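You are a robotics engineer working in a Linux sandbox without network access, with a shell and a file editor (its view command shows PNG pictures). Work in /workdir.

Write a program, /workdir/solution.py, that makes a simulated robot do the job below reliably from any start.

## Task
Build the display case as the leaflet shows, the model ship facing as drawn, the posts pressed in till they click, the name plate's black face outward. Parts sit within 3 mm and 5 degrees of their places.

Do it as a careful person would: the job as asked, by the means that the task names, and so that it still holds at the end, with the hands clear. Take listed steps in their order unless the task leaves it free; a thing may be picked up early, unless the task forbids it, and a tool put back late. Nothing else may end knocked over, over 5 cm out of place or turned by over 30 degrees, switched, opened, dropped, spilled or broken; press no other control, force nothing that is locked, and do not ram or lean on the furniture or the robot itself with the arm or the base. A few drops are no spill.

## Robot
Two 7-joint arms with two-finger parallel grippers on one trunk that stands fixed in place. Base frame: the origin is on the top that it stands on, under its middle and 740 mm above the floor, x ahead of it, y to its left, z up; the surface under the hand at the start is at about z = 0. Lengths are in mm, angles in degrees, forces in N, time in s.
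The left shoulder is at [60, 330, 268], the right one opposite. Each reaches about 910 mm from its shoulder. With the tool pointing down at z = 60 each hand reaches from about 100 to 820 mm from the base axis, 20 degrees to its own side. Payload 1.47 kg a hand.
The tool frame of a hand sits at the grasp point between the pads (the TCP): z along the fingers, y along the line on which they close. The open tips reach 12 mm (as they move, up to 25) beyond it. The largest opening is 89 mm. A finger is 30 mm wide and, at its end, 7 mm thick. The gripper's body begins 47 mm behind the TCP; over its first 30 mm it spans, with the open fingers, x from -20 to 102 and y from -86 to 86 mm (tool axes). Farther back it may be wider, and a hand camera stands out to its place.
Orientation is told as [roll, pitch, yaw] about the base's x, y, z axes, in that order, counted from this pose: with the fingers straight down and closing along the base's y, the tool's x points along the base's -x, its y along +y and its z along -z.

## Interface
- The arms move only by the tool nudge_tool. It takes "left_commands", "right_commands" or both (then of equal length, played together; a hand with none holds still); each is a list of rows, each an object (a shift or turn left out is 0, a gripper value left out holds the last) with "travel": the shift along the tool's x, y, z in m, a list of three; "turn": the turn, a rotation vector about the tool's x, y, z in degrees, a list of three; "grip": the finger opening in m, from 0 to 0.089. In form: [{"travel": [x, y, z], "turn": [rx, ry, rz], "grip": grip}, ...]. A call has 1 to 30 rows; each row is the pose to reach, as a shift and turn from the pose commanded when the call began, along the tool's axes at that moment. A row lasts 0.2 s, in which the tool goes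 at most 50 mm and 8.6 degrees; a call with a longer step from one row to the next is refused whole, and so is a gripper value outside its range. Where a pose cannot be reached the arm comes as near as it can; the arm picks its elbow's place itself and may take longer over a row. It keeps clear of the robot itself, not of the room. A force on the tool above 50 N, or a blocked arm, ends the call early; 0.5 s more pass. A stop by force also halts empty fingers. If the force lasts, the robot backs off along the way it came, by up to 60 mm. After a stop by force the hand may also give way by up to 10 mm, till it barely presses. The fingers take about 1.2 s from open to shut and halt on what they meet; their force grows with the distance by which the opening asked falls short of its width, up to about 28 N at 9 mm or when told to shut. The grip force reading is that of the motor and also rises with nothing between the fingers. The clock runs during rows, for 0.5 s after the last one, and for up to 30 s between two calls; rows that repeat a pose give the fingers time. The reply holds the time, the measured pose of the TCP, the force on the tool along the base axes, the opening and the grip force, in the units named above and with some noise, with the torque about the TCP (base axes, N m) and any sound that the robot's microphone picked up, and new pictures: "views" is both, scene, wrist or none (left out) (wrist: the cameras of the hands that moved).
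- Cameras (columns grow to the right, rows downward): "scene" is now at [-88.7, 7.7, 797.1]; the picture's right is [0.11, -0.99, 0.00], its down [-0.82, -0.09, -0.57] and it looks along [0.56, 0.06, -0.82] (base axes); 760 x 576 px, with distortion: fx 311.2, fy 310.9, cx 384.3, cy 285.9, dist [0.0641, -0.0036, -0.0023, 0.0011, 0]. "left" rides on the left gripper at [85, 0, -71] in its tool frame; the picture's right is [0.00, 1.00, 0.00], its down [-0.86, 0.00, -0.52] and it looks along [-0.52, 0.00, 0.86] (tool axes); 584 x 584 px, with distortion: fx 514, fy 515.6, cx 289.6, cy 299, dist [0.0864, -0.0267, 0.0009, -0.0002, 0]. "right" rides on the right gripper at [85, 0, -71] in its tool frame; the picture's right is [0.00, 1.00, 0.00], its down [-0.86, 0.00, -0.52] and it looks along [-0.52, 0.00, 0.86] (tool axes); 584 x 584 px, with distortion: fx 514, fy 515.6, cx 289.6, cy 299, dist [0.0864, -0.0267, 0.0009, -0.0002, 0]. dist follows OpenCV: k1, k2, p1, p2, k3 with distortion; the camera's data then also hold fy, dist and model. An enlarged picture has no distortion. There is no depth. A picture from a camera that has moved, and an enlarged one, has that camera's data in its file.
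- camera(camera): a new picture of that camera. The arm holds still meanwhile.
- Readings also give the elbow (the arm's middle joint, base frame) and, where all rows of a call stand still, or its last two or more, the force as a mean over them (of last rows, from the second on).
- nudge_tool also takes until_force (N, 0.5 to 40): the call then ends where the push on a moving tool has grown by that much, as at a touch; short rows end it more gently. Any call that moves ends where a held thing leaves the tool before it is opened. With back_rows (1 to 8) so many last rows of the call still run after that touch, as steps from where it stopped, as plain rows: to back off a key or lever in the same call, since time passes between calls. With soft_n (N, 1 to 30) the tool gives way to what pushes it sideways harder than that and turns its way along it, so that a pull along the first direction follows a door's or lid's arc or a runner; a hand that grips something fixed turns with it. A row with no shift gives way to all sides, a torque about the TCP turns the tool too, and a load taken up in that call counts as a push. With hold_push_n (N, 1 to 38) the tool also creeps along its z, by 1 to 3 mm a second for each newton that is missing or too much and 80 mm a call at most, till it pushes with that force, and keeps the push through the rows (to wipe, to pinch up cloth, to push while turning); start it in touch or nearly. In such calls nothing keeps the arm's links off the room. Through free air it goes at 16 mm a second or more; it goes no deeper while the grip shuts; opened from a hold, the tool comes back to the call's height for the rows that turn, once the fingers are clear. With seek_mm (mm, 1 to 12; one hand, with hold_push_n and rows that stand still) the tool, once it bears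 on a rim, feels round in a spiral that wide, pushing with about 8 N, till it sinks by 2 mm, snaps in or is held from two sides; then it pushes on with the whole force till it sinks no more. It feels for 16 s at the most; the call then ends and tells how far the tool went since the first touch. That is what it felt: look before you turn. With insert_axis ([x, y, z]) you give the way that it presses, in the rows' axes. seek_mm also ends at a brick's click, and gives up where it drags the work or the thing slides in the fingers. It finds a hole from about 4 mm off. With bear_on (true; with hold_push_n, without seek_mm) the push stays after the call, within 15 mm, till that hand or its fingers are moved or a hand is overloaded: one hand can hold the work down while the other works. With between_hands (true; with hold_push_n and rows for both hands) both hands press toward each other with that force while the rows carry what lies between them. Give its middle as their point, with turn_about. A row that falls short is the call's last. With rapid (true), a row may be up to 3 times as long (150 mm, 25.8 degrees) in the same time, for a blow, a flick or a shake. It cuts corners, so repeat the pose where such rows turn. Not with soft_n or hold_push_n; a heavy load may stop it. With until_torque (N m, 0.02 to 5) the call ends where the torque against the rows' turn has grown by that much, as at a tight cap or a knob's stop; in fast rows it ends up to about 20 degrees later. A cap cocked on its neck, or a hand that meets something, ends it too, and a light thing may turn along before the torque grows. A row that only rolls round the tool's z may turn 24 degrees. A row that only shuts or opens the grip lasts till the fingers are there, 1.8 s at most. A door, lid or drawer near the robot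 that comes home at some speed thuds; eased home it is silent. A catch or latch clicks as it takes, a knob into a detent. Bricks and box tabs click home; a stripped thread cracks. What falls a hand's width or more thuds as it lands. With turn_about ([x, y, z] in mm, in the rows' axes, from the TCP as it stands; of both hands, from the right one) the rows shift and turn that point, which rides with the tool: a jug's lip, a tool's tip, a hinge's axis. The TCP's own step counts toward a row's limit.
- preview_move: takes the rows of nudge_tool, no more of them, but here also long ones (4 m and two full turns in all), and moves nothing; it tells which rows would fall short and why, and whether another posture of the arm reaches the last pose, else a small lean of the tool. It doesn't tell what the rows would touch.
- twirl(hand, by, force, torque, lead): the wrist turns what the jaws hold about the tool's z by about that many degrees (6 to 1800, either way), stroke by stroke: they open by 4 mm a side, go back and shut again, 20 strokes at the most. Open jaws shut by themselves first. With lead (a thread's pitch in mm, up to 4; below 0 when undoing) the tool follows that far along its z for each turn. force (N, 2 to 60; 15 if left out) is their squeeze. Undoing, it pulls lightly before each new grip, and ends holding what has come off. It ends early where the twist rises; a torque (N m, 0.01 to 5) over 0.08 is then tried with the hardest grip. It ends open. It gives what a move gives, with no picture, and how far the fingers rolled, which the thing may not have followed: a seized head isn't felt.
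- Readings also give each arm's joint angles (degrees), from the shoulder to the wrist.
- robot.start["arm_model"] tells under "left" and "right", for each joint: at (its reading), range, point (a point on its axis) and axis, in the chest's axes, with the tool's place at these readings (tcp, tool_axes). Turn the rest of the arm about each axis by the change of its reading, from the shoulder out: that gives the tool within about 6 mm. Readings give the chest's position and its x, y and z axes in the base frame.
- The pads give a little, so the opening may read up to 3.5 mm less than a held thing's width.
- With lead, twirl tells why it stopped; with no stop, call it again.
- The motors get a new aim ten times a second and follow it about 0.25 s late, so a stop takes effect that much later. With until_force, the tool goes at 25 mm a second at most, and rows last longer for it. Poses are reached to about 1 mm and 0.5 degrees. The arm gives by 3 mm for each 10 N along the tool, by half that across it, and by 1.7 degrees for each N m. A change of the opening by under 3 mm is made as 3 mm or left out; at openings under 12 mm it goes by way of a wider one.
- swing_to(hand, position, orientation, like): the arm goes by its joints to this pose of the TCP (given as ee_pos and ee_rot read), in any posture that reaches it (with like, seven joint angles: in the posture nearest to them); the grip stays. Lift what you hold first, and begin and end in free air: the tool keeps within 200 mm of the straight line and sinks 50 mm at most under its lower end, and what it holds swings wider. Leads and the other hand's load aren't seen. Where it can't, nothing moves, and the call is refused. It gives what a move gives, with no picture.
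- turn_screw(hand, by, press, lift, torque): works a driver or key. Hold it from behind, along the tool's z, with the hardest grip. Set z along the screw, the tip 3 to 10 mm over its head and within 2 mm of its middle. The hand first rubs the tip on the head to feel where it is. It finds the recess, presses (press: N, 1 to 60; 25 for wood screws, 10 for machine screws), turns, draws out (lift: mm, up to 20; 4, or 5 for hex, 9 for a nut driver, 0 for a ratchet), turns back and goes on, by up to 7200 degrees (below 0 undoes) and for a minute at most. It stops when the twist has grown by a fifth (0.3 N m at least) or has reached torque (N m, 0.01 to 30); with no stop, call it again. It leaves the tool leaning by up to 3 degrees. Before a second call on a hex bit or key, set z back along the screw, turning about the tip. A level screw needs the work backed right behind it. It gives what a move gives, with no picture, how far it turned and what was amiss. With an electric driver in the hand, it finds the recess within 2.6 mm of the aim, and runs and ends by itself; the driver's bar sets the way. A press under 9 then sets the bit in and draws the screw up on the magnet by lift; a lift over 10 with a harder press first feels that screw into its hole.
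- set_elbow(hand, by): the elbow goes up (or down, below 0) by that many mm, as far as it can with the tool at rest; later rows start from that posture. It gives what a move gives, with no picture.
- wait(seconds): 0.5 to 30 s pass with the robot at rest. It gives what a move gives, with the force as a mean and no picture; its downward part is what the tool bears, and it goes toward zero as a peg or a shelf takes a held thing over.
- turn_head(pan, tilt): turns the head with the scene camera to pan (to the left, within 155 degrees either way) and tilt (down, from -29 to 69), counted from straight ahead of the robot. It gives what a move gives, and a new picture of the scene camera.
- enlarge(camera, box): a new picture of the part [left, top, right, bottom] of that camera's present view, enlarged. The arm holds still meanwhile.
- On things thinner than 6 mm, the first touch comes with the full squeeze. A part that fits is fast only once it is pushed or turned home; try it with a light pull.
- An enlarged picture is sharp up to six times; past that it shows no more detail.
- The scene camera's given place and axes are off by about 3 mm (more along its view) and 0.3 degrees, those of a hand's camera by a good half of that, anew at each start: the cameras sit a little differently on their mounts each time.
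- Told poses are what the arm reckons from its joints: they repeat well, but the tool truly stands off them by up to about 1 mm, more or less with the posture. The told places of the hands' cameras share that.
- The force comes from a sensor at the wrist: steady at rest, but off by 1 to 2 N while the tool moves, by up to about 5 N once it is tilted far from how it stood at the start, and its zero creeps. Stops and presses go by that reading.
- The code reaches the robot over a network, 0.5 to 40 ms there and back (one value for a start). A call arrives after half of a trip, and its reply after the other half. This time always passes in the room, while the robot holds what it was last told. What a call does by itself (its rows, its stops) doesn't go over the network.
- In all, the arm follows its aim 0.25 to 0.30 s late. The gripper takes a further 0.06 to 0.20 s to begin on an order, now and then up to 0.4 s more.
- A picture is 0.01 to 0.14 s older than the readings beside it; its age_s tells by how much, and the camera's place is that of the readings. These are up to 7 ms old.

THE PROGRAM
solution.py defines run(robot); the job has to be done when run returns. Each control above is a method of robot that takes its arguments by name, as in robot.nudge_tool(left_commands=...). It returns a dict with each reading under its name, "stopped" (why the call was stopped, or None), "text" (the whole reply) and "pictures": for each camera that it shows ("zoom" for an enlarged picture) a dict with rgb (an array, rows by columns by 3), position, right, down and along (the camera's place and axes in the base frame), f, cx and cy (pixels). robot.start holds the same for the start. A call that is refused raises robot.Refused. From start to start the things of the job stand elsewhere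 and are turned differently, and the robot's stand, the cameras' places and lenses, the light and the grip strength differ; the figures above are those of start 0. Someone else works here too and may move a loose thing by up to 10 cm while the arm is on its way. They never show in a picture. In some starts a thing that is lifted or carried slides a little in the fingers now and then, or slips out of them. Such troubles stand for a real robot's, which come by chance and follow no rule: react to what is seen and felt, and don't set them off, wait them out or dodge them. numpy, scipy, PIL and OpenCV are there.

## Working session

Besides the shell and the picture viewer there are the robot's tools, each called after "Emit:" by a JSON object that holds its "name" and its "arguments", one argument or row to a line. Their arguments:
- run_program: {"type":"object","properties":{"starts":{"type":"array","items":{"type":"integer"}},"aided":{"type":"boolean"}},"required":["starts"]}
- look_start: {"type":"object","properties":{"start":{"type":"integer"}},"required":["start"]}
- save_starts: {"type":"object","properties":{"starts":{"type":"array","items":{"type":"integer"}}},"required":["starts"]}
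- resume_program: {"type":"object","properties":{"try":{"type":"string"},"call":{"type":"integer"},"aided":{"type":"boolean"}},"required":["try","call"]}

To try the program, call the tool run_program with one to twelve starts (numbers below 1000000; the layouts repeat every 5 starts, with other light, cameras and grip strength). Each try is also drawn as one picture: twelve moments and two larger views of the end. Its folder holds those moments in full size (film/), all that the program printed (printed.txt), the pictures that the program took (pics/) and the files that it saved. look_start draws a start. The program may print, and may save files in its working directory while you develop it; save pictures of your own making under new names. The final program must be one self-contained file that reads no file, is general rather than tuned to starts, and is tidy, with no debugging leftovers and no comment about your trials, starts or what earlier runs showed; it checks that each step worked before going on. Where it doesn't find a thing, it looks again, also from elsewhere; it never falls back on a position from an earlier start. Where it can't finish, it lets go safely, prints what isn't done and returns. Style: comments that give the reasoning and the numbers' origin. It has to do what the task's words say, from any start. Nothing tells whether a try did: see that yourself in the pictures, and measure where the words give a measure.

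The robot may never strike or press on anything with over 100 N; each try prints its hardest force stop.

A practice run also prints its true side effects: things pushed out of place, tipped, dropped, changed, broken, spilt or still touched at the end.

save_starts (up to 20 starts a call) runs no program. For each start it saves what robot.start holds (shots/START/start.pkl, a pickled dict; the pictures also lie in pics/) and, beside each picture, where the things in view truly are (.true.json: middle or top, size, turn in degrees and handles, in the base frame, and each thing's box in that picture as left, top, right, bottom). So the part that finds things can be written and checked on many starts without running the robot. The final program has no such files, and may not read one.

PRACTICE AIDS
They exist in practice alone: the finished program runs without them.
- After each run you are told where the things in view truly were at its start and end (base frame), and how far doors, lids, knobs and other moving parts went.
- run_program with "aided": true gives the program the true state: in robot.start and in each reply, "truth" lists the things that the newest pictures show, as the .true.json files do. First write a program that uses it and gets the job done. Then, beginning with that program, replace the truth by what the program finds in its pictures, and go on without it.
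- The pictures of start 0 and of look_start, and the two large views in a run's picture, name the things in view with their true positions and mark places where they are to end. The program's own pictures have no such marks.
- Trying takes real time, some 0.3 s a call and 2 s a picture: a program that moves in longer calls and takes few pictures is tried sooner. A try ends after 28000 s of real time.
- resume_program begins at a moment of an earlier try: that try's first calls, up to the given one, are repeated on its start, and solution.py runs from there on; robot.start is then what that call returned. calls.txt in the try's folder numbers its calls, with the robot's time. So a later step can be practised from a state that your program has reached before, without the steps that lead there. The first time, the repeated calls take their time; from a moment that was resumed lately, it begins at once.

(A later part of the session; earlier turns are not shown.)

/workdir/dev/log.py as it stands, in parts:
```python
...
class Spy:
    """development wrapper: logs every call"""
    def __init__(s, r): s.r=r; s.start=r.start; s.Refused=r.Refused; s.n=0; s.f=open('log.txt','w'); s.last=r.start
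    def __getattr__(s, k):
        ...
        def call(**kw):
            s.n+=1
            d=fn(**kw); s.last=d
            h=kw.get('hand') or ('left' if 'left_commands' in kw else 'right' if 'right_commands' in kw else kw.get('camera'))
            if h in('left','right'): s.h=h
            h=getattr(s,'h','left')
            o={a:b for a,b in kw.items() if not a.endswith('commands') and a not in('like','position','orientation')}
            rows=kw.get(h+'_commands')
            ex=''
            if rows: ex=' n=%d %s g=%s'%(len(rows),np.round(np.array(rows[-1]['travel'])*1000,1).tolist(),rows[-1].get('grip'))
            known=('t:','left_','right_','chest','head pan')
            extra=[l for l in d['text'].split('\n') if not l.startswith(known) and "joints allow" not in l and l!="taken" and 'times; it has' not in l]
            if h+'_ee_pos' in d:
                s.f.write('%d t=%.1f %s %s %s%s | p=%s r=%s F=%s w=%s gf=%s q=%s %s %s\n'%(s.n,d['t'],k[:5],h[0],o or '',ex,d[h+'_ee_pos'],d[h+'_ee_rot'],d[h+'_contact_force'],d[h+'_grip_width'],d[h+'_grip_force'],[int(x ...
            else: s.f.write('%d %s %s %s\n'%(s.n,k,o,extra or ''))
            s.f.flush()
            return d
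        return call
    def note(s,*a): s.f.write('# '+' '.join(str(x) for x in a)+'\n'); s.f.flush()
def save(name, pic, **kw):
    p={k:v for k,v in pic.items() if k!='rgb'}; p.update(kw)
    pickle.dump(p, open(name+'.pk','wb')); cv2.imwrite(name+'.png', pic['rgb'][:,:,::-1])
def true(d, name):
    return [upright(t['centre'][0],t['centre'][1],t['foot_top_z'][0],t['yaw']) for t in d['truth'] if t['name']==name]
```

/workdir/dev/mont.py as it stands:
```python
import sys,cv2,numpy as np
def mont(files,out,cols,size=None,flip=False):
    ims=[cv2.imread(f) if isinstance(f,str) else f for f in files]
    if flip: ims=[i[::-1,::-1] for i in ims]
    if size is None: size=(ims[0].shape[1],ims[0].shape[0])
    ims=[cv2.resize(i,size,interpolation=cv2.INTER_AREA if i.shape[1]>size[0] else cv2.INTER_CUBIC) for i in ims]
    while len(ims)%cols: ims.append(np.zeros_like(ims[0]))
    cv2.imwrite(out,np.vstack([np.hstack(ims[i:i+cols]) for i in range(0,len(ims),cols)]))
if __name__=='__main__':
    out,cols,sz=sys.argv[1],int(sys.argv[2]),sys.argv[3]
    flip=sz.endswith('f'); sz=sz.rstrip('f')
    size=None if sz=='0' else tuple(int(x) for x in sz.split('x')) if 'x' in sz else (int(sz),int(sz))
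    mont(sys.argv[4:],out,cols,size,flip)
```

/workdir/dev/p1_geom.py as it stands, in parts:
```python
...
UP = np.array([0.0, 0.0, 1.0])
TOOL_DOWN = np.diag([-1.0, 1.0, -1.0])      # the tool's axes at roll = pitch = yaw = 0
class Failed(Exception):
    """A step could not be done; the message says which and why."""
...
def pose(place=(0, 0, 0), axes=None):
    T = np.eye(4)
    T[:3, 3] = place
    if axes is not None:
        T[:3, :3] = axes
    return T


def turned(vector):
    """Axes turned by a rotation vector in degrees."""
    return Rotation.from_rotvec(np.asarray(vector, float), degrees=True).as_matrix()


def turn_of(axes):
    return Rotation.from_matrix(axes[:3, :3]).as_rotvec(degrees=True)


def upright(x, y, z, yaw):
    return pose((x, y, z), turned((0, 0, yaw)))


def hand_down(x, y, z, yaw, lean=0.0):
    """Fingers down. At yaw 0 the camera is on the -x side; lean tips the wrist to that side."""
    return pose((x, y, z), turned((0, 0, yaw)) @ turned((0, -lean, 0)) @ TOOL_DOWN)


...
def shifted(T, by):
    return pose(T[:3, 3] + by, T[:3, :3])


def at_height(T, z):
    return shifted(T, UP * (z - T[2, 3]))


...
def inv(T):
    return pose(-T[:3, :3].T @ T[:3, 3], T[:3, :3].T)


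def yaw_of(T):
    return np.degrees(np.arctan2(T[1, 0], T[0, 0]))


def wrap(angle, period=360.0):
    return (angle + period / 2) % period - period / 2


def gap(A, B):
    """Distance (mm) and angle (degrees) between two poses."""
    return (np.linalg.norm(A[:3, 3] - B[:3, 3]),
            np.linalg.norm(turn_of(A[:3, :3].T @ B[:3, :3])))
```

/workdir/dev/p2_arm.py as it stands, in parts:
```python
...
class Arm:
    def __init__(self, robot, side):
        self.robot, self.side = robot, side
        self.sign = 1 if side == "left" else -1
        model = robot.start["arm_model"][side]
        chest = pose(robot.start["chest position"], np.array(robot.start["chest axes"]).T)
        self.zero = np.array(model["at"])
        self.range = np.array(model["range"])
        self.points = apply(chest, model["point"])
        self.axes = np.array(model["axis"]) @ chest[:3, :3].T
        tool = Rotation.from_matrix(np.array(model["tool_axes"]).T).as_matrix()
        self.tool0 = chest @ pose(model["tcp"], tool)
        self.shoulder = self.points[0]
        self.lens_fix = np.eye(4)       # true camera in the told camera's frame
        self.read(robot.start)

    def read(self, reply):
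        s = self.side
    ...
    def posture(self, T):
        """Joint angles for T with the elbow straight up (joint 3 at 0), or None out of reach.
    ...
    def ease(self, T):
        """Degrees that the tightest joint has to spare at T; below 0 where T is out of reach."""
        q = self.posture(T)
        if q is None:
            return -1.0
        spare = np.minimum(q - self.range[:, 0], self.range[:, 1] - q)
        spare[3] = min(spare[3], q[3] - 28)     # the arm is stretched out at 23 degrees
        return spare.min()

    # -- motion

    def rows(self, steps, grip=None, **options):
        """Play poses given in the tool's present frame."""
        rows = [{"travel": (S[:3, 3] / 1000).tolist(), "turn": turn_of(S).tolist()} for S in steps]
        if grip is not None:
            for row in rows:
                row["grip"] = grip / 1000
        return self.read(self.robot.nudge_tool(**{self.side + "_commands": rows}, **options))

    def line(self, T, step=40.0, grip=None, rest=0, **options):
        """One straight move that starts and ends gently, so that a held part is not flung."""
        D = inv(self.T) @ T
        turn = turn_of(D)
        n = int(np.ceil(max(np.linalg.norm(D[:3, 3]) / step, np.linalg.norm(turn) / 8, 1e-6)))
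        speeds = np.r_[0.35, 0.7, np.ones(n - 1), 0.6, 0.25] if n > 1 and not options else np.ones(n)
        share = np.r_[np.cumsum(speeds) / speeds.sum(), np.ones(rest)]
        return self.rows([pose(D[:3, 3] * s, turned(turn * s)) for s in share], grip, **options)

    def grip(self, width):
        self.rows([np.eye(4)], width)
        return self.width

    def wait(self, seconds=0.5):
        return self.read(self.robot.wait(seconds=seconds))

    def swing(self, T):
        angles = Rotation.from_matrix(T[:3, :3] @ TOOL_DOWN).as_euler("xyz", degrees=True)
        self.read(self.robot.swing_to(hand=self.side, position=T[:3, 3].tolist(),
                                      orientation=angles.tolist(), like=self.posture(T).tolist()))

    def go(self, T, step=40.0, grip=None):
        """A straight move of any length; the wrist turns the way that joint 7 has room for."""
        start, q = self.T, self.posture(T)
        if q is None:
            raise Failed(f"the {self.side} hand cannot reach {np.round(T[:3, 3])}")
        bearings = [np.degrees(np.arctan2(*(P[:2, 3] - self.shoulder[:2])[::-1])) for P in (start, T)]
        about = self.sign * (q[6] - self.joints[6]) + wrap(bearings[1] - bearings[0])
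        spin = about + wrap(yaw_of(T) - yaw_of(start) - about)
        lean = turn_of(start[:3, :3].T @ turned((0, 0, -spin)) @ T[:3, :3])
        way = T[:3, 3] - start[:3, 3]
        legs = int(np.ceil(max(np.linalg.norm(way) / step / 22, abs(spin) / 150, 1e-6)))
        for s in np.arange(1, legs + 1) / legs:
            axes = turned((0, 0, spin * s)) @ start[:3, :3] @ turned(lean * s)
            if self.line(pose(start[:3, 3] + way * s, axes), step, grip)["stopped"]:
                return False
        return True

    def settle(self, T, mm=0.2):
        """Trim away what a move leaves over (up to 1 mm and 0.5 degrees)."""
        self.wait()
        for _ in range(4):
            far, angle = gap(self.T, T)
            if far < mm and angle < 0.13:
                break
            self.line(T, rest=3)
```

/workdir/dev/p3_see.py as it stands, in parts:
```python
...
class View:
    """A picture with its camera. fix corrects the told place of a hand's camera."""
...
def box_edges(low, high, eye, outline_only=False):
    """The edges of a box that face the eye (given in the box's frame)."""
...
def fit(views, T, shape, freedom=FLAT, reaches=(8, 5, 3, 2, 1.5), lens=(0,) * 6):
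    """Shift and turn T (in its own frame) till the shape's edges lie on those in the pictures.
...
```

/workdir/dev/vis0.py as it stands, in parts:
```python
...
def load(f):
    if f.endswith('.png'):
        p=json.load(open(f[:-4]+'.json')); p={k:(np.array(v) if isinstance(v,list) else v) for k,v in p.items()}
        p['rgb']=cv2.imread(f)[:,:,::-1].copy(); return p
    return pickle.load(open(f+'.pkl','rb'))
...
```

```bash
cd /workdir; python3 - <<'EOF'
s=open('dev/p2_arm.py').read()
a=s.index('    # -- motion')
s=s[:a]+'''    # -- motion

    def rows(self, poses, grip=None, **options):
        """Play these poses of the tool (base frame) as the rows of one call."""
        steps = [inv(self.aim) @ T for T in poses]
        rows = [{"travel": (S[:3, 3] / 1000).tolist(), "turn": turn_of(S).tolist()} for S in steps]
        if grip is not None:
            for row in rows:
                row["grip"] = grip / 1000
        reply = self.read(self.robot.nudge_tool(**{self.side + "_commands": rows}, **options))
        far, angle = gap(self.T, poses[-1])
        if "until_force" in options and "as much as was asked" in (reply["stopped"] or ""):
            # The aim stays on the row's line, as far along as the tool got.
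            way = poses[-1][:3, 3] - self.aim[:3, 3]
            way /= np.linalg.norm(way)
            self.aim = shifted(poses[-1], way * (way @ (self.T[:3, 3] - poses[-1][:3, 3])))
        elif reply["stopped"] or "hold_push_n" in options or far > 6 or angle > 3:
            self.aim = self.T
        else:
            self.aim = poses[-1]
        return reply

    def line(self, T, step=40.0, grip=None, rest=0, **options):
        """One straight move that starts and ends gently, so that a held part is not flung."""
        D = inv(self.aim) @ T
        turn = turn_of(D)
        n = int(np.ceil(max(np.linalg.norm(D[:3, 3]) / step, np.linalg.norm(turn) / 8, 1e-6)))
        speeds = np.r_[0.35, 0.7, np.ones(n - 1), 0.6, 0.25] if n > 1 and not options else np.ones(n)
        share = np.r_[np.cumsum(speeds) / speeds.sum(), np.ones(rest)]
        return self.rows([self.aim @ pose(D[:3, 3] * s, turned(turn * s)) for s in share], grip, **options)

    def grip(self, width):
        self.rows([self.aim], width)
        return self.width

    def wait(self, seconds=0.5):
        return self.read(self.robot.wait(seconds=seconds))

    def swing(self, T):
        angles = Rotation.from_matrix(T[:3, :3] @ TOOL_DOWN).as_euler("xyz", degrees=True)
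        self.read(self.robot.swing_to(hand=self.side, position=T[:3, 3].tolist(),
                                      orientation=angles.tolist(), like=self.posture(T).tolist()))
        self.aim = T if gap(self.T, T)[0] < 2 else self.T

    def go(self, T, step=40.0, grip=None):
        """A straight move of any length; the wrist turns the way that joint 7 has room for."""
        start, q = self.aim, self.posture(T)
        if q is None:
            raise Failed(f"the {self.side} hand cannot reach {np.round(T[:3, 3])}")
        bearings = [np.degrees(np.arctan2(*(P[:2, 3] - self.shoulder[:2])[::-1])) for P in (start, T)]
        about = self.sign * (q[6] - self.joints[6]) + wrap(bearings[1] - bearings[0])
        spin = about + wrap(yaw_of(T) - yaw_of(start) - about)
        lean = turn_of(start[:3, :3].T @ turned((0, 0, -spin)) @ T[:3, :3])
        way = T[:3, 3] - start[:3, 3]
        legs = int(np.ceil(max(np.linalg.norm(way) / step / 22, abs(spin) / 150, 1e-6)))
        for s in np.arange(1, legs + 1) / legs:
            axes = turned((0, 0, spin * s)) @ start[:3, :3] @ turned(lean * s)
            if self.line(pose(start[:3, 3] + way * s, axes), step, grip)["stopped"]:
                return False
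        return True

    def look(self, box=None):
        self.wait(0.8)
        if box is None: pic = self.robot.camera(camera=self.side)
        else: pic = self.robot.enlarge(camera=self.side, box=box)
        self.truth=pic.get('truth')
        pic=list(pic['pictures'].values())[0]
        save('v%03d'%self.robot.n,pic,T=self.T,w=self.width,fix=self.lens_fix,truth=self.truth,tag=self.robot.tag)
        return View(pic, self.lens_fix)


'''
s=s.replace('''        self.read(robot.start)
''','''        self.read(robot.start)
        self.aim = self.T               # the commanded pose, from which a call's rows count
''')
open('dev/p2_arm.py','w').write(s)
EOF
sed -i "s/s.n=0; s.f=/s.n=0; s.tag=''; s.f=/; s/    def note(s,\*a): /    def note(s,*a): s.tag=str(a[0]); /" dev/log.py
cat >> dev/log.py <<'EOF'
def six(T): return np.round(np.r_[T[:3,3],turn_of(T)],2).tolist()
EOF
cat > dev/x1.py <<'EOF'
def plinth(eye): return box_edges((-80,-67,0),(80,67,22),eye),[]
def stow(A): return hand_down(450,A.sign*420,330,180)
def run(robot):
    robot=Spy(robot); note=robot.note
    L,R=Arm(robot,'left'),Arm(robot,'right')
    for A in (L,R):
        A.line(at_height(A.T,340)); A.swing(stow(A))
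    d=robot.camera(camera='scene'); save('scene',d['pictures']['scene'],truth=d['truth'])
    P=true(d,'plinth')[0]
    def calib(A):
        nonlocal P
        note('cal'); vs=[]
        y0=np.degrees(np.arctan2(*(P[:2,3]-A.shoulder[:2])[::-1]))+180
        for a in (-110,0,110):
            A.go(hand_down(P[0,3],P[1,3],190,y0+a)); vs.append(A.look())
        P,s,A.lens_fix=fit(vs,P,plinth,(30,30,.1,.05,.05,20),(14,8,5,3,2,1.5),lens=(2,2,2,.2,.2,.2)); note('caled',six(P),s,six(A.lens_fix))
    def best(A,Ts): return max(Ts,key=A.ease)
    def seeP(A):
        nonlocal P
        P,s,_=fit([A.look()],P,plinth,(30,30,.3,0,0,20)); note('plinth',six(P),s)
    def find(A,name,near):
        v=A.look(); Ts=[upright(t['centre'][0],t['centre'][1],t['foot_top_z'][0],t['yaw']) for t in A.truth if t['name']==name]
        T=min(Ts,key=lambda T:gap(T,near)[0]); note('found',name,six(T)); return T
    def do(A,name,T0,grasp,opening,target,depth,press=0,off=(0,0,0)):
        G=best(A,[T0@g for g in grasp]); g=inv(T0)@G
        note('pick '+name); A.go(at_height(A.aim,max(A.z,240))); A.go(at_height(G,240),grip=opening)
        A.look()
        A.go(shifted(G,UP*45)); T0=find(A,name,T0)@pose(off); G=T0@g
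        A.line(G,step=15,until_force=8); A.grip(0); A.wait()
        held=inv(A.T)@T0; note('gripped '+name,A.width)
        A.line(shifted(A.aim,UP*20),step=8); A.look(); A.go(at_height(A.aim,250)); A.look()
        Tg=max(target,key=lambda t:A.ease(P@t@inv(held)))
        note('carry '+name); A.go(at_height(P@Tg@inv(held),250)); seeP(A)
        note('hover '+name); A.go(shifted(P@Tg@inv(held),UP*(depth+5)),step=30); seeP(A)
        A.look([192,150,392,350])
        A.line(shifted(P@Tg@inv(held),UP*(depth+3)),rest=2)
        F=P@Tg@inv(held); note('insert '+name,six(inv(F)@A.T))
        A.line(shifted(F,-UP*3),step=5,until_force=5); A.wait(); note('short',A.z-F[2,3])
        if press:
            A.rows([A.aim]*10,hold_push_n=press); note('pressed',A.z-F[2,3]); A.wait()
        A.grip(opening); A.line(shifted(A.aim,UP*40),step=15); note('after '+name); A.go(at_height(A.aim,240)); A.look()
        note('truth',[(t['centre'],t['yaw'],t['tilt']) for t in A.truth if t['name']==name], six(P@Tg))
    S=robot.start
    calib(L)
    sym=lambda x,y,z,yaws: [hand_down(x,y,z,a) for a in yaws]
    do(L,'model ship',true(d,'model ship')[0],sym(3,0,33+25,(0,180)),36,[upright(0,7,17,0)],5,off=(-0.7,0,0))
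    for T,(x,y) in zip(true(d,'corner post'),[(-62,49),(62,49),(-62,-35),(62,-35)]):
        do(L,'corner post',T,sym(0,0,104-22+25,(0,90,180,270)),34,[upright(x,y,10,a) for a in (0,90,180,270)],12,press=20)
    L.go(stow(L)); calib(R)
    g=sym(0,0,90-20+25,(0,180))
    do(R,'star backdrop',true(d,'star backdrop')[0],g,24,[upright(0,49,22,a) for a in(0,180)],92)
    for T,x in zip(true(d,'narrow pane'),(62,-62)):
        do(R,'narrow pane',T,g,24,[upright(x,7,22,a) for a in(90,270)],92)
    do(R,'wide pane',true(d,'wide pane')[0],g,24,[upright(0,-35,22,a) for a in(0,180)],92)
    R.go(stow(R))
    do(L,'case lid',true(d,'case lid')[0],sym(0,0,13+25,(90,)),44,[upright(0,7,108,0)],6)
    L.go(stow(L))
    do(R,'name plate',true(d,'name plate')[0],[pose((0,0,22))@hand_down(0,0,0,90,22)@pose((0,0,-15))],72,[upright(0,-56,14,0)],8)
    R.go(stow(R))
EOF
cat dev/p1_geom.py dev/p2_arm.py dev/p3_see.py dev/log.py dev/x1.py > solution.py
```

```text
(no output)
```

Emit:
{"name": "run_program", "arguments": {
  "starts": [0],
  "aided": true
}}

```text
start 0: the program ran to its end; ended at 515 s after 389 calls; force stops 2, the hardest at 53 N; side effects: none; picture: runs/009_start0/film.png
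truly, at the start (base frame, mm): plinth middle [438.0, 8.0, 11.0], turned 95.0 degrees; star backdrop middle [359.0, -219.0, 53.0], turned 93.0 degrees; wide pane middle [402.0, -217.0, 53.0], turned 93.0 degrees; narrow pane middle [445.0, -214.0, 53.0], turned 93.0 degrees; narrow pane middle [488.0, -212.0, 53.0], turned 93.0 degrees; name plate middle [531.0, -210.0, 20.0], turned 93.0 degrees; model ship middle [546.0, 260.0, 35.0], turned 87.0 degrees; case lid middle [438.0, 265.0, 20.0], turned 87.0 degrees; corner post middle [338.0, 199.0, 60.0], turned 87.0 degrees; corner post middle [340.0, 247.0, 60.0], turned 87.0 degrees; corner post middle [343.0, 295.0, 60.0], turned 87.0 degrees; corner post middle [346.0, 343.0, 60.0], turned 87.0 degrees; pane tray middle [444.0, -214.0, 11.0], turned 93.0 degrees; post tray middle [454.0, 264.0, 10.0], turned 87.0 degrees; display case leaflet middle [188.0, 60.0, 133.0], turned 90.0 degrees
truly, at the end (base frame, mm): plinth middle [439.0, 6.0, 11.0], turned 94.0 degrees; star backdrop middle [390.0, 3.0, 67.0], turned 94.0 degrees; wide pane middle [471.0, 12.0, 128.0], turned 102.0 degrees; narrow pane middle [428.0, 67.0, 67.0], turned 4.0 degrees; narrow pane middle [437.0, -57.0, 67.0], turned 4.0 degrees; name plate middle [495.0, 9.0, 26.0], turned 93.0 degrees; model ship middle [432.0, 7.0, 46.0], turned 94.0 degrees; case lid middle [426.0, -2.0, 164.0], turned 100.0 degrees; corner post middle [394.0, -59.0, 62.0], turned -176.0 degrees; corner post middle [386.0, 64.0, 62.0], turned 94.0 degrees; corner post middle [478.0, -54.0, 62.0], turned 94.0 degrees; corner post middle [470.0, 70.0, 62.0], turned -176.0 degrees; post tray middle [453.0, 264.0, 10.0], turned 87.0 degrees; pane tray middle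 [444.0, -215.0, 11.0], turned 93.0 degrees
```

```bash
cd /workdir; cat > dev/lg <<'EOF'
#!/bin/bash
# compact log: dev/lg RUN 'regex'
sed -E 's/ t=[0-9.]+//; s/ q=\[[^]]*\]//; s/stopped in row [0-9]+ \([a-z]+ hand\): the force on the tool changed by as much as was asked; the commanded pose now lies on the row.s line, as far along as the tool got/TOUCH/; s/, /,/g; s/ g=None//; s/nudge //; s/np.float64//g' $1/log.txt | grep -E "${2:-.}" | cut -c1-${3:-260}
EOF
chmod +x dev/lg; dev/lg runs/009_start0 '^# (caled|gripped|insert|short|pressed|truth)|hold_push|sound|\[.[a-z]+ [a-z]|stopped' 330 | grep -v "^# plinth"
```

```text
# caled [438.12,7.84,0.0,0.01,0.02,94.72] 0.9557142857142857 [0.23,1.23,3.09,-0.1,-0.02,-0.01]
# gripped model ship 16.0
# insert model ship [-0.19,0.02,-8.07,-0.08,0.09,0.22]
42 l {'until_force': 5} n=3 [-0.0,-0.0,11.0] | p=[430.4,11.3,74.1] r=[0.1,0.3,94.7] F=[0.2,0.3,0.6] w=16.0 gf=27.7 TOUCH ["stopped in row 3 (left hand): the force on the tool changed by as much as was asked; the commanded pose now lies on the row's line,as far along as the tool got"]
# short -1.1338221402190385
# truth [([431.0,8.0,46.0],95.0,0)] [430.74,7.32,17.13,0.01,0.02,94.72]
# gripped corner post 14.0
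# insert corner post [0.12,0.27,-14.46,-0.09,-0.08,-0.04]
74 l {'until_force': 5} n=4 [0.0,0.0,18.0] | p=[394.2,-58.0,126.7] r=[0.0,-0.1,-175.4] F=[-0.1,0.2,-0.2] w=14.0 gf=27.7 TOUCH ["stopped in row 3 (left hand): the force on the tool changed by as much as was asked; the commanded pose now lies on the row's line,as far along as the tool got"]
# short 9.761365116482821
76 l {'hold_push_n': 20} n=10 [0.0,0.0,0.0] | p=[394.2,-59.6,114.6] r=[-0.1,0.1,-175.4] F=[-5.0,5.9,18.3] w=14.0 gf=28.5  ['heard: snap']
# pressed -2.6386348835171844
# truth [([394.0,-59.0,62.0],-175.0,0),([340.0,247.0,60.0],87.0,0),([343.0,295.0,60.0],87.0,0),([346.0,343.0,60.0],87.0,0)] [394.36,-58.05,10.14,-0.03,-0.02,-175.34]
# gripped corner post 14.0
# insert corner post [0.15,-0.5,-15.41,-0.18,-0.21,0.29]
108 l {'until_force': 5} n=4 [0.0,-0.1,18.0] | p=[384.2,64.6,128.4] r=[0.4,-0.3,94.7] F=[-0.2,0.2,-0.4] w=14.0 gf=28.0 TOUCH ["stopped in row 3 (left hand): the force on the tool changed by as much as was asked; the commanded pose now lies on the row's line,as far along as the tool got"]
# short 10.012348445039862
110 l {'hold_push_n': 20} n=10 [0.0,0.0,0.0] | p=[384.6,63.6,115.7] r=[0.3,-0.2,94.7] F=[-6.1,4.9,19.2] w=14.0 gf=28.1  ['heard: snap']
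# pressed -2.5876515549601464
# truth [([395.0,-59.0,62.0],-175.0,0),([384.0,65.0,62.0],95.0,0),([343.0,295.0,60.0],87.0,0),([346.0,343.0,60.0],87.0,0)] [383.14,64.34,10.19,0.01,0.02,94.89]
# gripped corner post 14.0
# insert corner post [0.8,0.2,-15.09,0.12,-0.01,-0.05]
142 l {'until_force': 5} n=4 [-0.0,0.1,18.0] | p=[477.1,-52.4,118.6] r=[-0.3,0.0,94.8] F=[-0.1,0.3,0.9] w=14.0 gf=28.3 TOUCH ["stopped in row 4 (left hand): the force on the tool changed by as much as was asked; the commanded pose now lies on the row's line,as far along as the tool got"]
# short 0.991234144394511
144 l {'hold_push_n': 20} n=10 [0.0,0.0,0.0] | p=[478.4,-54.3,117.2] r=[-0.4,0.3,94.7] F=[-5.5,4.6,18.7] w=14.0 gf=27.9  ['heard: snap']
# pressed -0.4087658556054805
# truth [([395.0,-59.0,62.0],-175.0,0),([385.0,64.0,62.0],95.0,0),([479.0,-52.0,62.0],95.0,0),([346.0,343.0,60.0],87.0,0)] [478.21,-51.92,10.11,0.01,0.02,94.75]
# gripped corner post 14.0
# insert corner post [-0.43,0.07,-15.26,0.11,-0.18,0.04]
176 l {'until_force': 5} n=4 [0.1,-0.0,18.0] | p=[468.2,69.6,119.3] r=[-0.5,-0.4,-175.5] F=[0.0,0.5,0.6] w=14.0 gf=28.3 TOUCH ["stopped in row 4 (left hand): the force on the tool changed by as much as was asked; the commanded pose now lies on the row's line,as far along as the tool got"]
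# short 1.2592068564811285
178 l {'hold_push_n': 20} n=10 [0.0,0.0,0.0] | p=[470.8,69.2,115.4] r=[-0.4,0.2,-175.4] F=[-3.6,6.3,18.6] w=14.0 gf=27.4  ['heard: snap']
# pressed -2.640793143518863
# truth [([395.0,-59.0,62.0],-176.0,0),([386.0,64.0,62.0],94.0,0),([479.0,-53.0,62.0],94.0,0),([470.0,71.0,62.0],-176.0,0)] [468.28,70.56,9.94,-0.03,-0.02,-175.56]
# caled [438.34,6.48,-0.05,0.02,0.03,94.04] 0.9224904701397713 [1.76,-0.02,-3.7,0.02,0.12,0.03]
# gripped star backdrop 2.8
# insert star backdrop [0.23,0.05,-95.36,-0.03,0.21,0.15]
220 r {'until_force': 5} n=20 [-0.3,-0.1,98.0] | p=[389.4,3.3,116.3] r=[0.1,0.3,-86.2] F=[0.9,-0.1,0.9] w=2.8 gf=25.4 TOUCH ["stopped in row 20 (right hand): the force on the tool changed by as much as was asked; the commanded pose now lies on the row's line,as far along as the tool got"]
# short -0.8375023060966242
# truth [([390.0,3.0,67.0],94.0,0)] [389.41,3.09,22.04,0.02,0.03,94.05]
# gripped narrow pane 2.8
# insert narrow pane [-0.22,0.18,-95.25,0.11,-0.17,0.05]
252 r {'until_force': 5} n=20 [-0.1,-0.4,98.0] | p=[428.3,68.3,116.6] r=[0.1,-0.1,-176.2] F=[-0.3,0.4,0.7] w=2.8 gf=24.5 TOUCH ["stopped in row 20 (right hand): the force on the tool changed by as much as was asked; the commanded pose now lies on the row's line,as far along as the tool got"]
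# short -0.1496418204036729
# truth [([427.0,67.0,67.0],4.0,0),([488.0,-212.0,53.0],93.0,0)] [426.89,67.43,21.75,-0.01,0.03,3.75]
# gripped narrow pane 2.8
# insert narrow pane [0.24,-1.28,-94.79,0.41,0.04,0.13]
284 r {'until_force': 5} n=20 [-0.5,0.5,98.0] | p=[436.2,-55.3,208.0] r=[-0.7,0.4,-175.9] F=[-0.1,0.3,0.4] w=2.8 gf=25.4 TOUCH ["stopped in row 3 (right hand): the force on the tool changed by as much as was asked; the commanded pose now lies on the row's line,as far along as the tool got"]
# short 92.39691130362205
# truth [([427.0,67.0,67.0],4.0,0),([437.0,-56.0,67.0],4.0,0)] [435.51,-55.91,21.5,-0.01,0.03,3.93]
# gripped wide pane 2.8
# insert wide pane [1.34,-0.06,-95.02,0.07,0.21,-0.17]
316 r {'until_force': 5} n=20 [-0.5,0.1,98.0] | p=[473.1,10.7,207.3] r=[-0.1,0.6,-86.0] F=[0.0,0.5,0.1] w=2.8 gf=24.6 TOUCH ["stopped in row 3 (right hand): the force on the tool changed by as much as was asked; the commanded pose now lies on the row's line,as far along as the tool got"]
# short 91.52876223387395
# truth [([473.0,14.0,128.0],94.0,41)] [472.71,8.72,21.37,0.02,0.03,93.73]
# gripped case lid 22.0
343 l  n=7 [1.0,0.5,94.2] | p=[443.9,0.5,191.3] r=[0.9,2.5,-175.2] F=[-0.5,0.1,1.7] w=22.0 gf=27.7 stopped in row 7 (left hand): the force on the tool passed its limit at 52 N (the readings are from after the stop); the commanded pose is now the measured one ['stops so far: 1,the hardest at 52 N','stopped in row 7 (left hand): t
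344 wait l {'seconds': 0.8} | p=[444.0,0.8,191.4] r=[1.0,2.5,-175.2] F=[-0.2,-0.8,1.1] w=22.0 gf=27.6  ['stops so far: 1,the hardest at 52 N']
346 wait l {'seconds': 0.8} | p=[444.0,0.9,191.3] r=[1.0,2.5,-175.2] F=[-0.3,-0.1,1.0] w=22.0 gf=28.1  ['stops so far: 1,the hardest at 52 N']
348 l  n=3 [-11.7,-4.8,36.7] | p=[445.3,0.5,190.8] r=[1.4,2.7,-174.9] F=[-1.1,0.1,1.6] w=22.0 gf=27.8 stopped in row 3 (left hand): the force on the tool passed its limit at 53 N (the readings are from after the stop); the commanded pose is now the measured one ['stops so far: 2,the hardest at 53 N','stopped in row 3 (left hand)
# insert case lid [11.55,4.61,-45.76,-0.87,2.75,-1.04]
349 l {'until_force': 5} n=11 [-13.8,-5.6,48.1] | p=[445.8,0.2,190.9] r=[1.3,2.6,-174.8] F=[0.1,-0.3,0.7] w=22.0 gf=27.9 TOUCH ['stops so far: 2,the hardest at 53 N',"stopped in row 3 (left hand): the force on the tool changed by as much as was asked; the commanded pose now lies on the row's line,as far along as the tool got"]
350 wait l {'seconds': 0.5} | p=[445.6,0.2,191.0] r=[1.3,2.5,-174.8] F=[0.0,-0.3,0.3] w=22.0 gf=28.2  ['stops so far: 2,the hardest at 53 N']
# short 45.99554150183968
351 l  n=1 [0.0,0.0,0.0] g=0.044 | p=[445.6,0.2,191.0] r=[1.3,2.5,-175.3] F=[-0.3,0.1,0.2] w=44.0 gf=0.1  ['stops so far: 2,the hardest at 53 N']
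352 l  n=6 [-0.0,0.4,-40.0] | p=[443.9,0.5,230.3] r=[1.4,2.5,-175.3] F=[-0.4,-0.1,-0.1] w=44.0 gf=0.0  ['stops so far: 2,the hardest at 53 N']
353 l  n=1 [-0.0,0.1,-9.0] | p=[443.3,0.3,239.5] r=[1.4,2.6,-175.3] F=[-0.3,-0.2,-0.3] w=44.0 gf=0.0  ['stops so far: 2,the hardest at 53 N']
354 wait l {'seconds': 0.8} | p=[443.3,0.3,239.6] r=[1.3,2.5,-175.3] F=[-0.6,0.0,-0.3] w=44.0 gf=0.1  ['stops so far: 2,the hardest at 53 N']
# truth [([455.0,1.0,163.0],96.0,53)] [431.91,4.8,107.61,0.02,0.03,93.82]
356 l  n=14 [34.0,-417.3,-93.7] | p=[438.5,421.4,323.9] r=[1.0,2.5,-179.2] F=[-0.2,-0.3,-0.2] w=44.0 gf=0.1  ['stops so far: 2,the hardest at 53 N']
357 r  n=1 [0.0,0.0,0.2] | p=[450.6,-419.4,329.0] r=[0.0,0.1,179.8] F=[0.2,0.3,-0.1] w=24.0 gf=0.0  ['stops so far: 2,the hardest at 53 N']
358 r  n=10 [86.6,-210.3,89.8] g=0.072 | p=[537.8,-209.7,238.9] r=[0.2,-22.0,-177.1] F=[0.3,0.4,-0.1] w=72.0 gf=0.1  ['stops so far: 2,the hardest at 53 N']
359 wait r {'seconds': 0.8} | p=[537.7,-209.8,238.9] r=[0.1,-22.0,-177.1] F=[0.2,0.4,0.0] w=72.0 gf=0.2  ['stops so far: 2,the hardest at 53 N']
361 r  n=7 [56.6,0.0,140.1] | p=[538.3,-209.6,87.6] r=[0.1,-22.0,-177.2] F=[0.2,0.3,-0.1] w=72.0 gf=0.1  ['stops so far: 2,the hardest at 53 N']
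362 wait r {'seconds': 0.8} | p=[538.3,-209.6,87.6] r=[0.1,-22.0,-177.2] F=[0.2,0.3,-0.2] w=72.0 gf=0.1  ['stops so far: 2,the hardest at 53 N']
364 r {'until_force': 8} n=4 [16.9,0.0,41.7] | p=[538.8,-210.0,42.5] r=[0.1,-22.0,-177.2] F=[0.3,0.2,-0.1] w=72.0 gf=0.0  ['stops so far: 2,the hardest at 53 N']
365 r  n=1 [0.0,0.0,0.0] g=0.0 | p=[538.4,-209.8,43.0] r=[0.1,-21.9,-177.2] F=[0.5,0.4,0.1] w=60.0 gf=27.5  ['stops so far: 2,the hardest at 53 N']
366 wait r {'seconds': 0.5} | p=[538.4,-209.8,43.0] r=[0.1,-21.9,-177.1] F=[0.3,0.3,0.1] w=60.0 gf=27.4  ['stops so far: 2,the hardest at 53 N']
# gripped name plate 60.0
367 r  n=6 [-7.5,0.0,-18.5] | p=[538.9,-209.9,63.1] r=[0.1,-21.9,-177.1] F=[0.3,0.4,-0.5] w=60.0 gf=27.2  ['stops so far: 2,the hardest at 53 N']
368 wait r {'seconds': 0.8} | p=[538.8,-209.9,62.9] r=[0.1,-21.9,-177.1] F=[0.3,0.3,-0.6] w=60.0 gf=27.1  ['stops so far: 2,the hardest at 53 N']
370 r  n=8 [-69.7,0.0,-172.5] | p=[537.8,-209.8,248.6] r=[0.1,-22.0,-177.2] F=[0.2,0.4,-0.7] w=60.0 gf=27.5  ['stops so far: 2,the hardest at 53 N']
371 wait r {'seconds': 0.8} | p=[537.7,-209.6,248.9] r=[0.1,-22.0,-177.1] F=[0.1,0.4,-0.5] w=60.0 gf=27.4  ['stops so far: 2,the hardest at 53 N']
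373 r  n=9 [-21.3,-220.5,8.6] | p=[504.1,9.7,248.5] r=[0.2,-21.9,-176.7] F=[0.3,0.4,-0.4] w=60.0 gf=27.6  ['stops so far: 2,the hardest at 53 N']
374 wait r {'seconds': 0.8} | p=[504.1,9.5,248.5] r=[0.2,-21.9,-176.7] F=[0.4,0.3,-0.3] w=60.0 gf=27.1  ['stops so far: 2,the hardest at 53 N']
376 r  n=10 [69.6,-1.2,175.3] | p=[503.3,10.8,59.5] r=[0.2,-21.9,-176.7] F=[0.2,0.4,-0.2] w=60.0 gf=27.1  ['stops so far: 2,the hardest at 53 N']
377 wait r {'seconds': 0.8} | p=[503.5,10.7,59.9] r=[0.2,-21.9,-176.7] F=[0.3,0.4,-0.2] w=60.0 gf=27.1  ['stops so far: 2,the hardest at 53 N']
379 wait r {'seconds': 0.8} | p=[503.5,10.6,59.9] r=[0.2,-21.9,-176.7] F=[0.2,0.2,-0.2] w=60.0 gf=26.9  ['stops so far: 2,the hardest at 53 N']
381 r  n=3 [-0.1,0.3,2.8] | p=[502.4,9.5,57.9] r=[0.2,-21.9,-176.7] F=[0.3,0.5,-0.3] w=60.0 gf=26.6  ['stops so far: 2,the hardest at 53 N']
# insert name plate [-1.54,0.43,-10.21,-0.06,0.03,0.07]
382 r {'until_force': 5} n=3 [5.2,-0.0,13.0] | p=[502.1,10.5,48.8] r=[0.1,-21.9,-176.7] F=[-0.3,0.3,0.7] w=60.0 gf=27.2 TOUCH ['stops so far: 2,the hardest at 53 N',"stopped in row 3 (right hand): the force on the tool changed by as much as was asked; the commanded pose now lies on the row's line,as far along as the tool got"]
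383 wait r {'seconds': 0.5} | p=[502.1,10.5,48.9] r=[0.2,-21.9,-176.7] F=[0.1,0.4,0.4] w=60.0 gf=27.5  ['stops so far: 2,the hardest at 53 N']
# short 1.0440688110150873
384 r  n=1 [0.0,0.0,0.0] g=0.072 | p=[502.1,10.5,48.8] r=[0.2,-21.9,-176.7] F=[0.3,0.3,0.1] w=72.0 gf=0.1  ['stops so far: 2,the hardest at 53 N']
385 r  n=6 [-14.9,0.1,-37.1] | p=[502.6,9.8,88.8] r=[0.2,-21.9,-176.7] F=[0.1,0.4,0.0] w=72.0 gf=0.1  ['stops so far: 2,the hardest at 53 N']
386 r  n=7 [-56.5,0.3,-140.3] | p=[502.1,9.5,240.5] r=[0.2,-21.9,-176.7] F=[0.3,0.3,-0.1] w=72.0 gf=0.0  ['stops so far: 2,the hardest at 53 N']
387 wait r {'seconds': 0.8} | p=[502.1,9.6,240.1] r=[0.2,-21.9,-176.7] F=[0.2,0.4,0.0] w=72.0 gf=0.1  ['stops so far: 2,the hardest at 53 N']
# truth [([495.0,9.0,26.0],93.0,0)] [492.57,9.5,12.86,0.02,0.03,93.47]
389 r  n=15 [-103.3,426.2,-54.6] | p=[450.2,-420.0,330.0] r=[0.1,0.3,179.8] F=[0.1,0.4,-0.1] w=72.0 gf=0.0  ['stops so far: 2,the hardest at 53 N']
```

View /workdir/runs/009_start0/film.png

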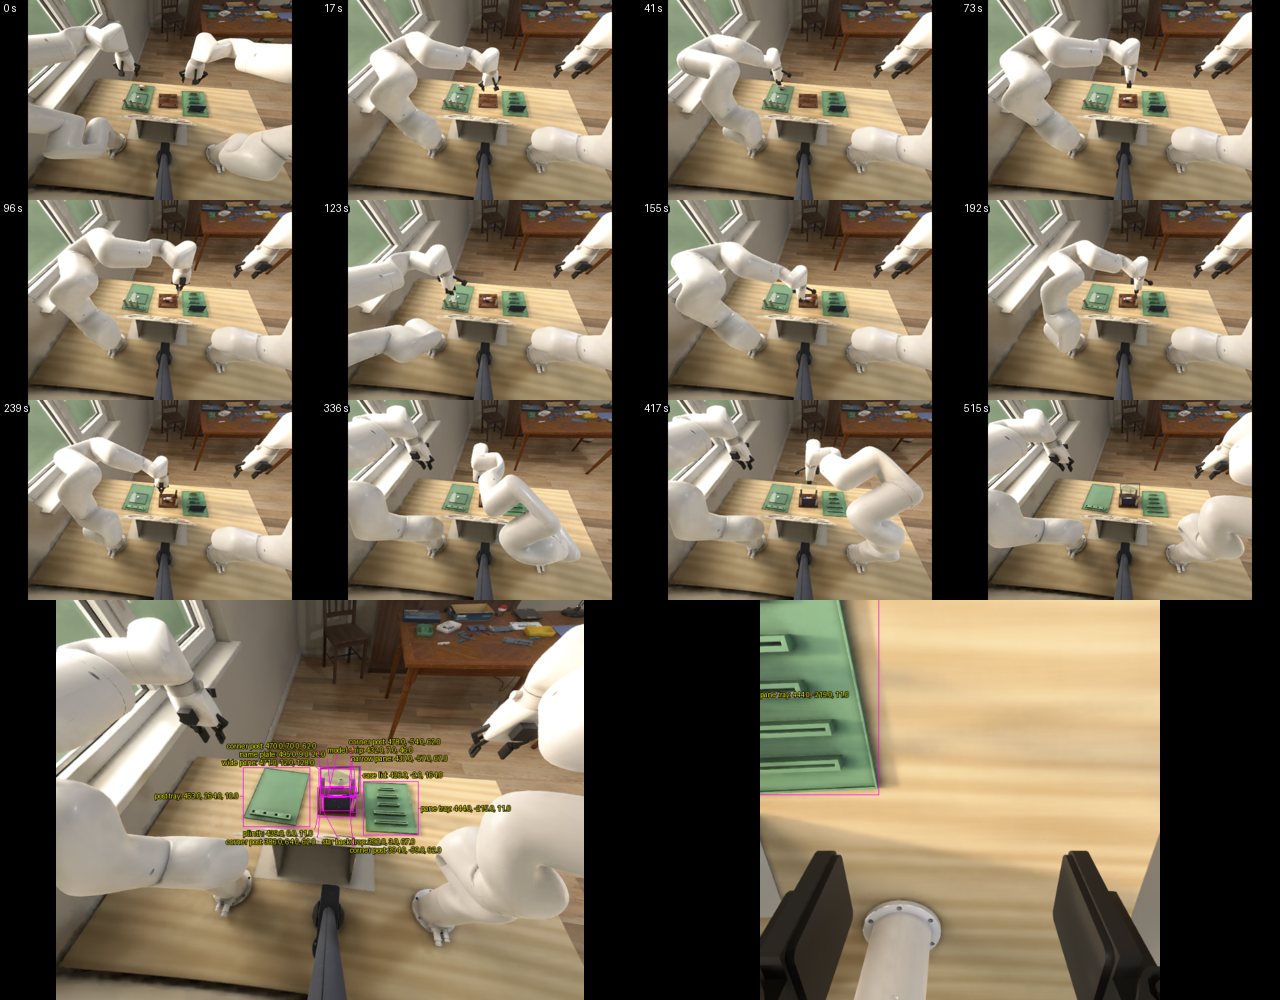

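```bash
cd /workdir; sed -i 's/if not l.startswith(known) and/if not l.startswith(known+("stops so far","stopped in")) and/' dev/log.py; cat > /tmp/m.py <<'EOF'
exec(open('/workdir/dev/t.py').read())
fs=sorted(glob.glob('/workdir/runs/009_start0/v*.pk'))
out=[]
for f in fs:
    p=pickle.load(open(f,'rb')); out.append((f[-6:-3],p['tag']))
print(' '.join(a+':'+b[:3]+b[-4:] for a,b in out))
EOF
python3 /tmp/m.py
```

```text
009:calcal 012:calcal 015:calcal 020:picship 023:picship 029:griship 032:griship 035:carship 038:hovship 040:pliinth 048:aftship 052:picpost 055:picpost 061:gripost 064:gripost 067:carpost 070:hovpost 072:pliinth 082:aftpost 086:picpost 089:picpost 095:gripost 098:gripost 101:carpost 104:hovpost 106:pliinth 116:aftpost 120:picpost 123:picpost 129:gripost 132:gripost 135:carpost 138:hovpost 140:pliinth 150:aftpost 154:picpost 157:picpost 163:gripost 166:gripost 169:carpost 172:hovpost 174:pliinth 184:aftpost 188:calcal 191:calcal 194:calcal 198:picdrop 201:picdrop 207:gridrop 210:gridrop 213:cardrop 216:hovdrop 218:pliinth 226:aftdrop 230:picpane 233:picpane 239:gripane 242:gripane 245:carpane 248:hovpane 250:pliinth 258:aftpane 262:picpane 265:picpane 271:gripane 274:gripane 277:carpane 280:hovpane 282:pliinth 290:aftpane 294:picpane 297:picpane 303:gripane 306:gripane 309:carpane 312:hovpane 314:pliinth 322:aftpane 327:pic lid 330:pic lid 336:gri lid 339:gri lid 342:car lid 345:hov lid 347:pliinth 355:aft lid 360:piclate 363:piclate 369:grilate 372:grilate 375:carlate 378:hovlate 380:pliinth 388:aftlate
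```

```bash
cd /workdir; d=runs/009_start0; python3 dev/mont.py /tmp/a.png 4 400 $d/v{023,038,055,064,070,072,213,216,277,280,282,312,336,369,378,380}.png
```

```text
(no output)
```

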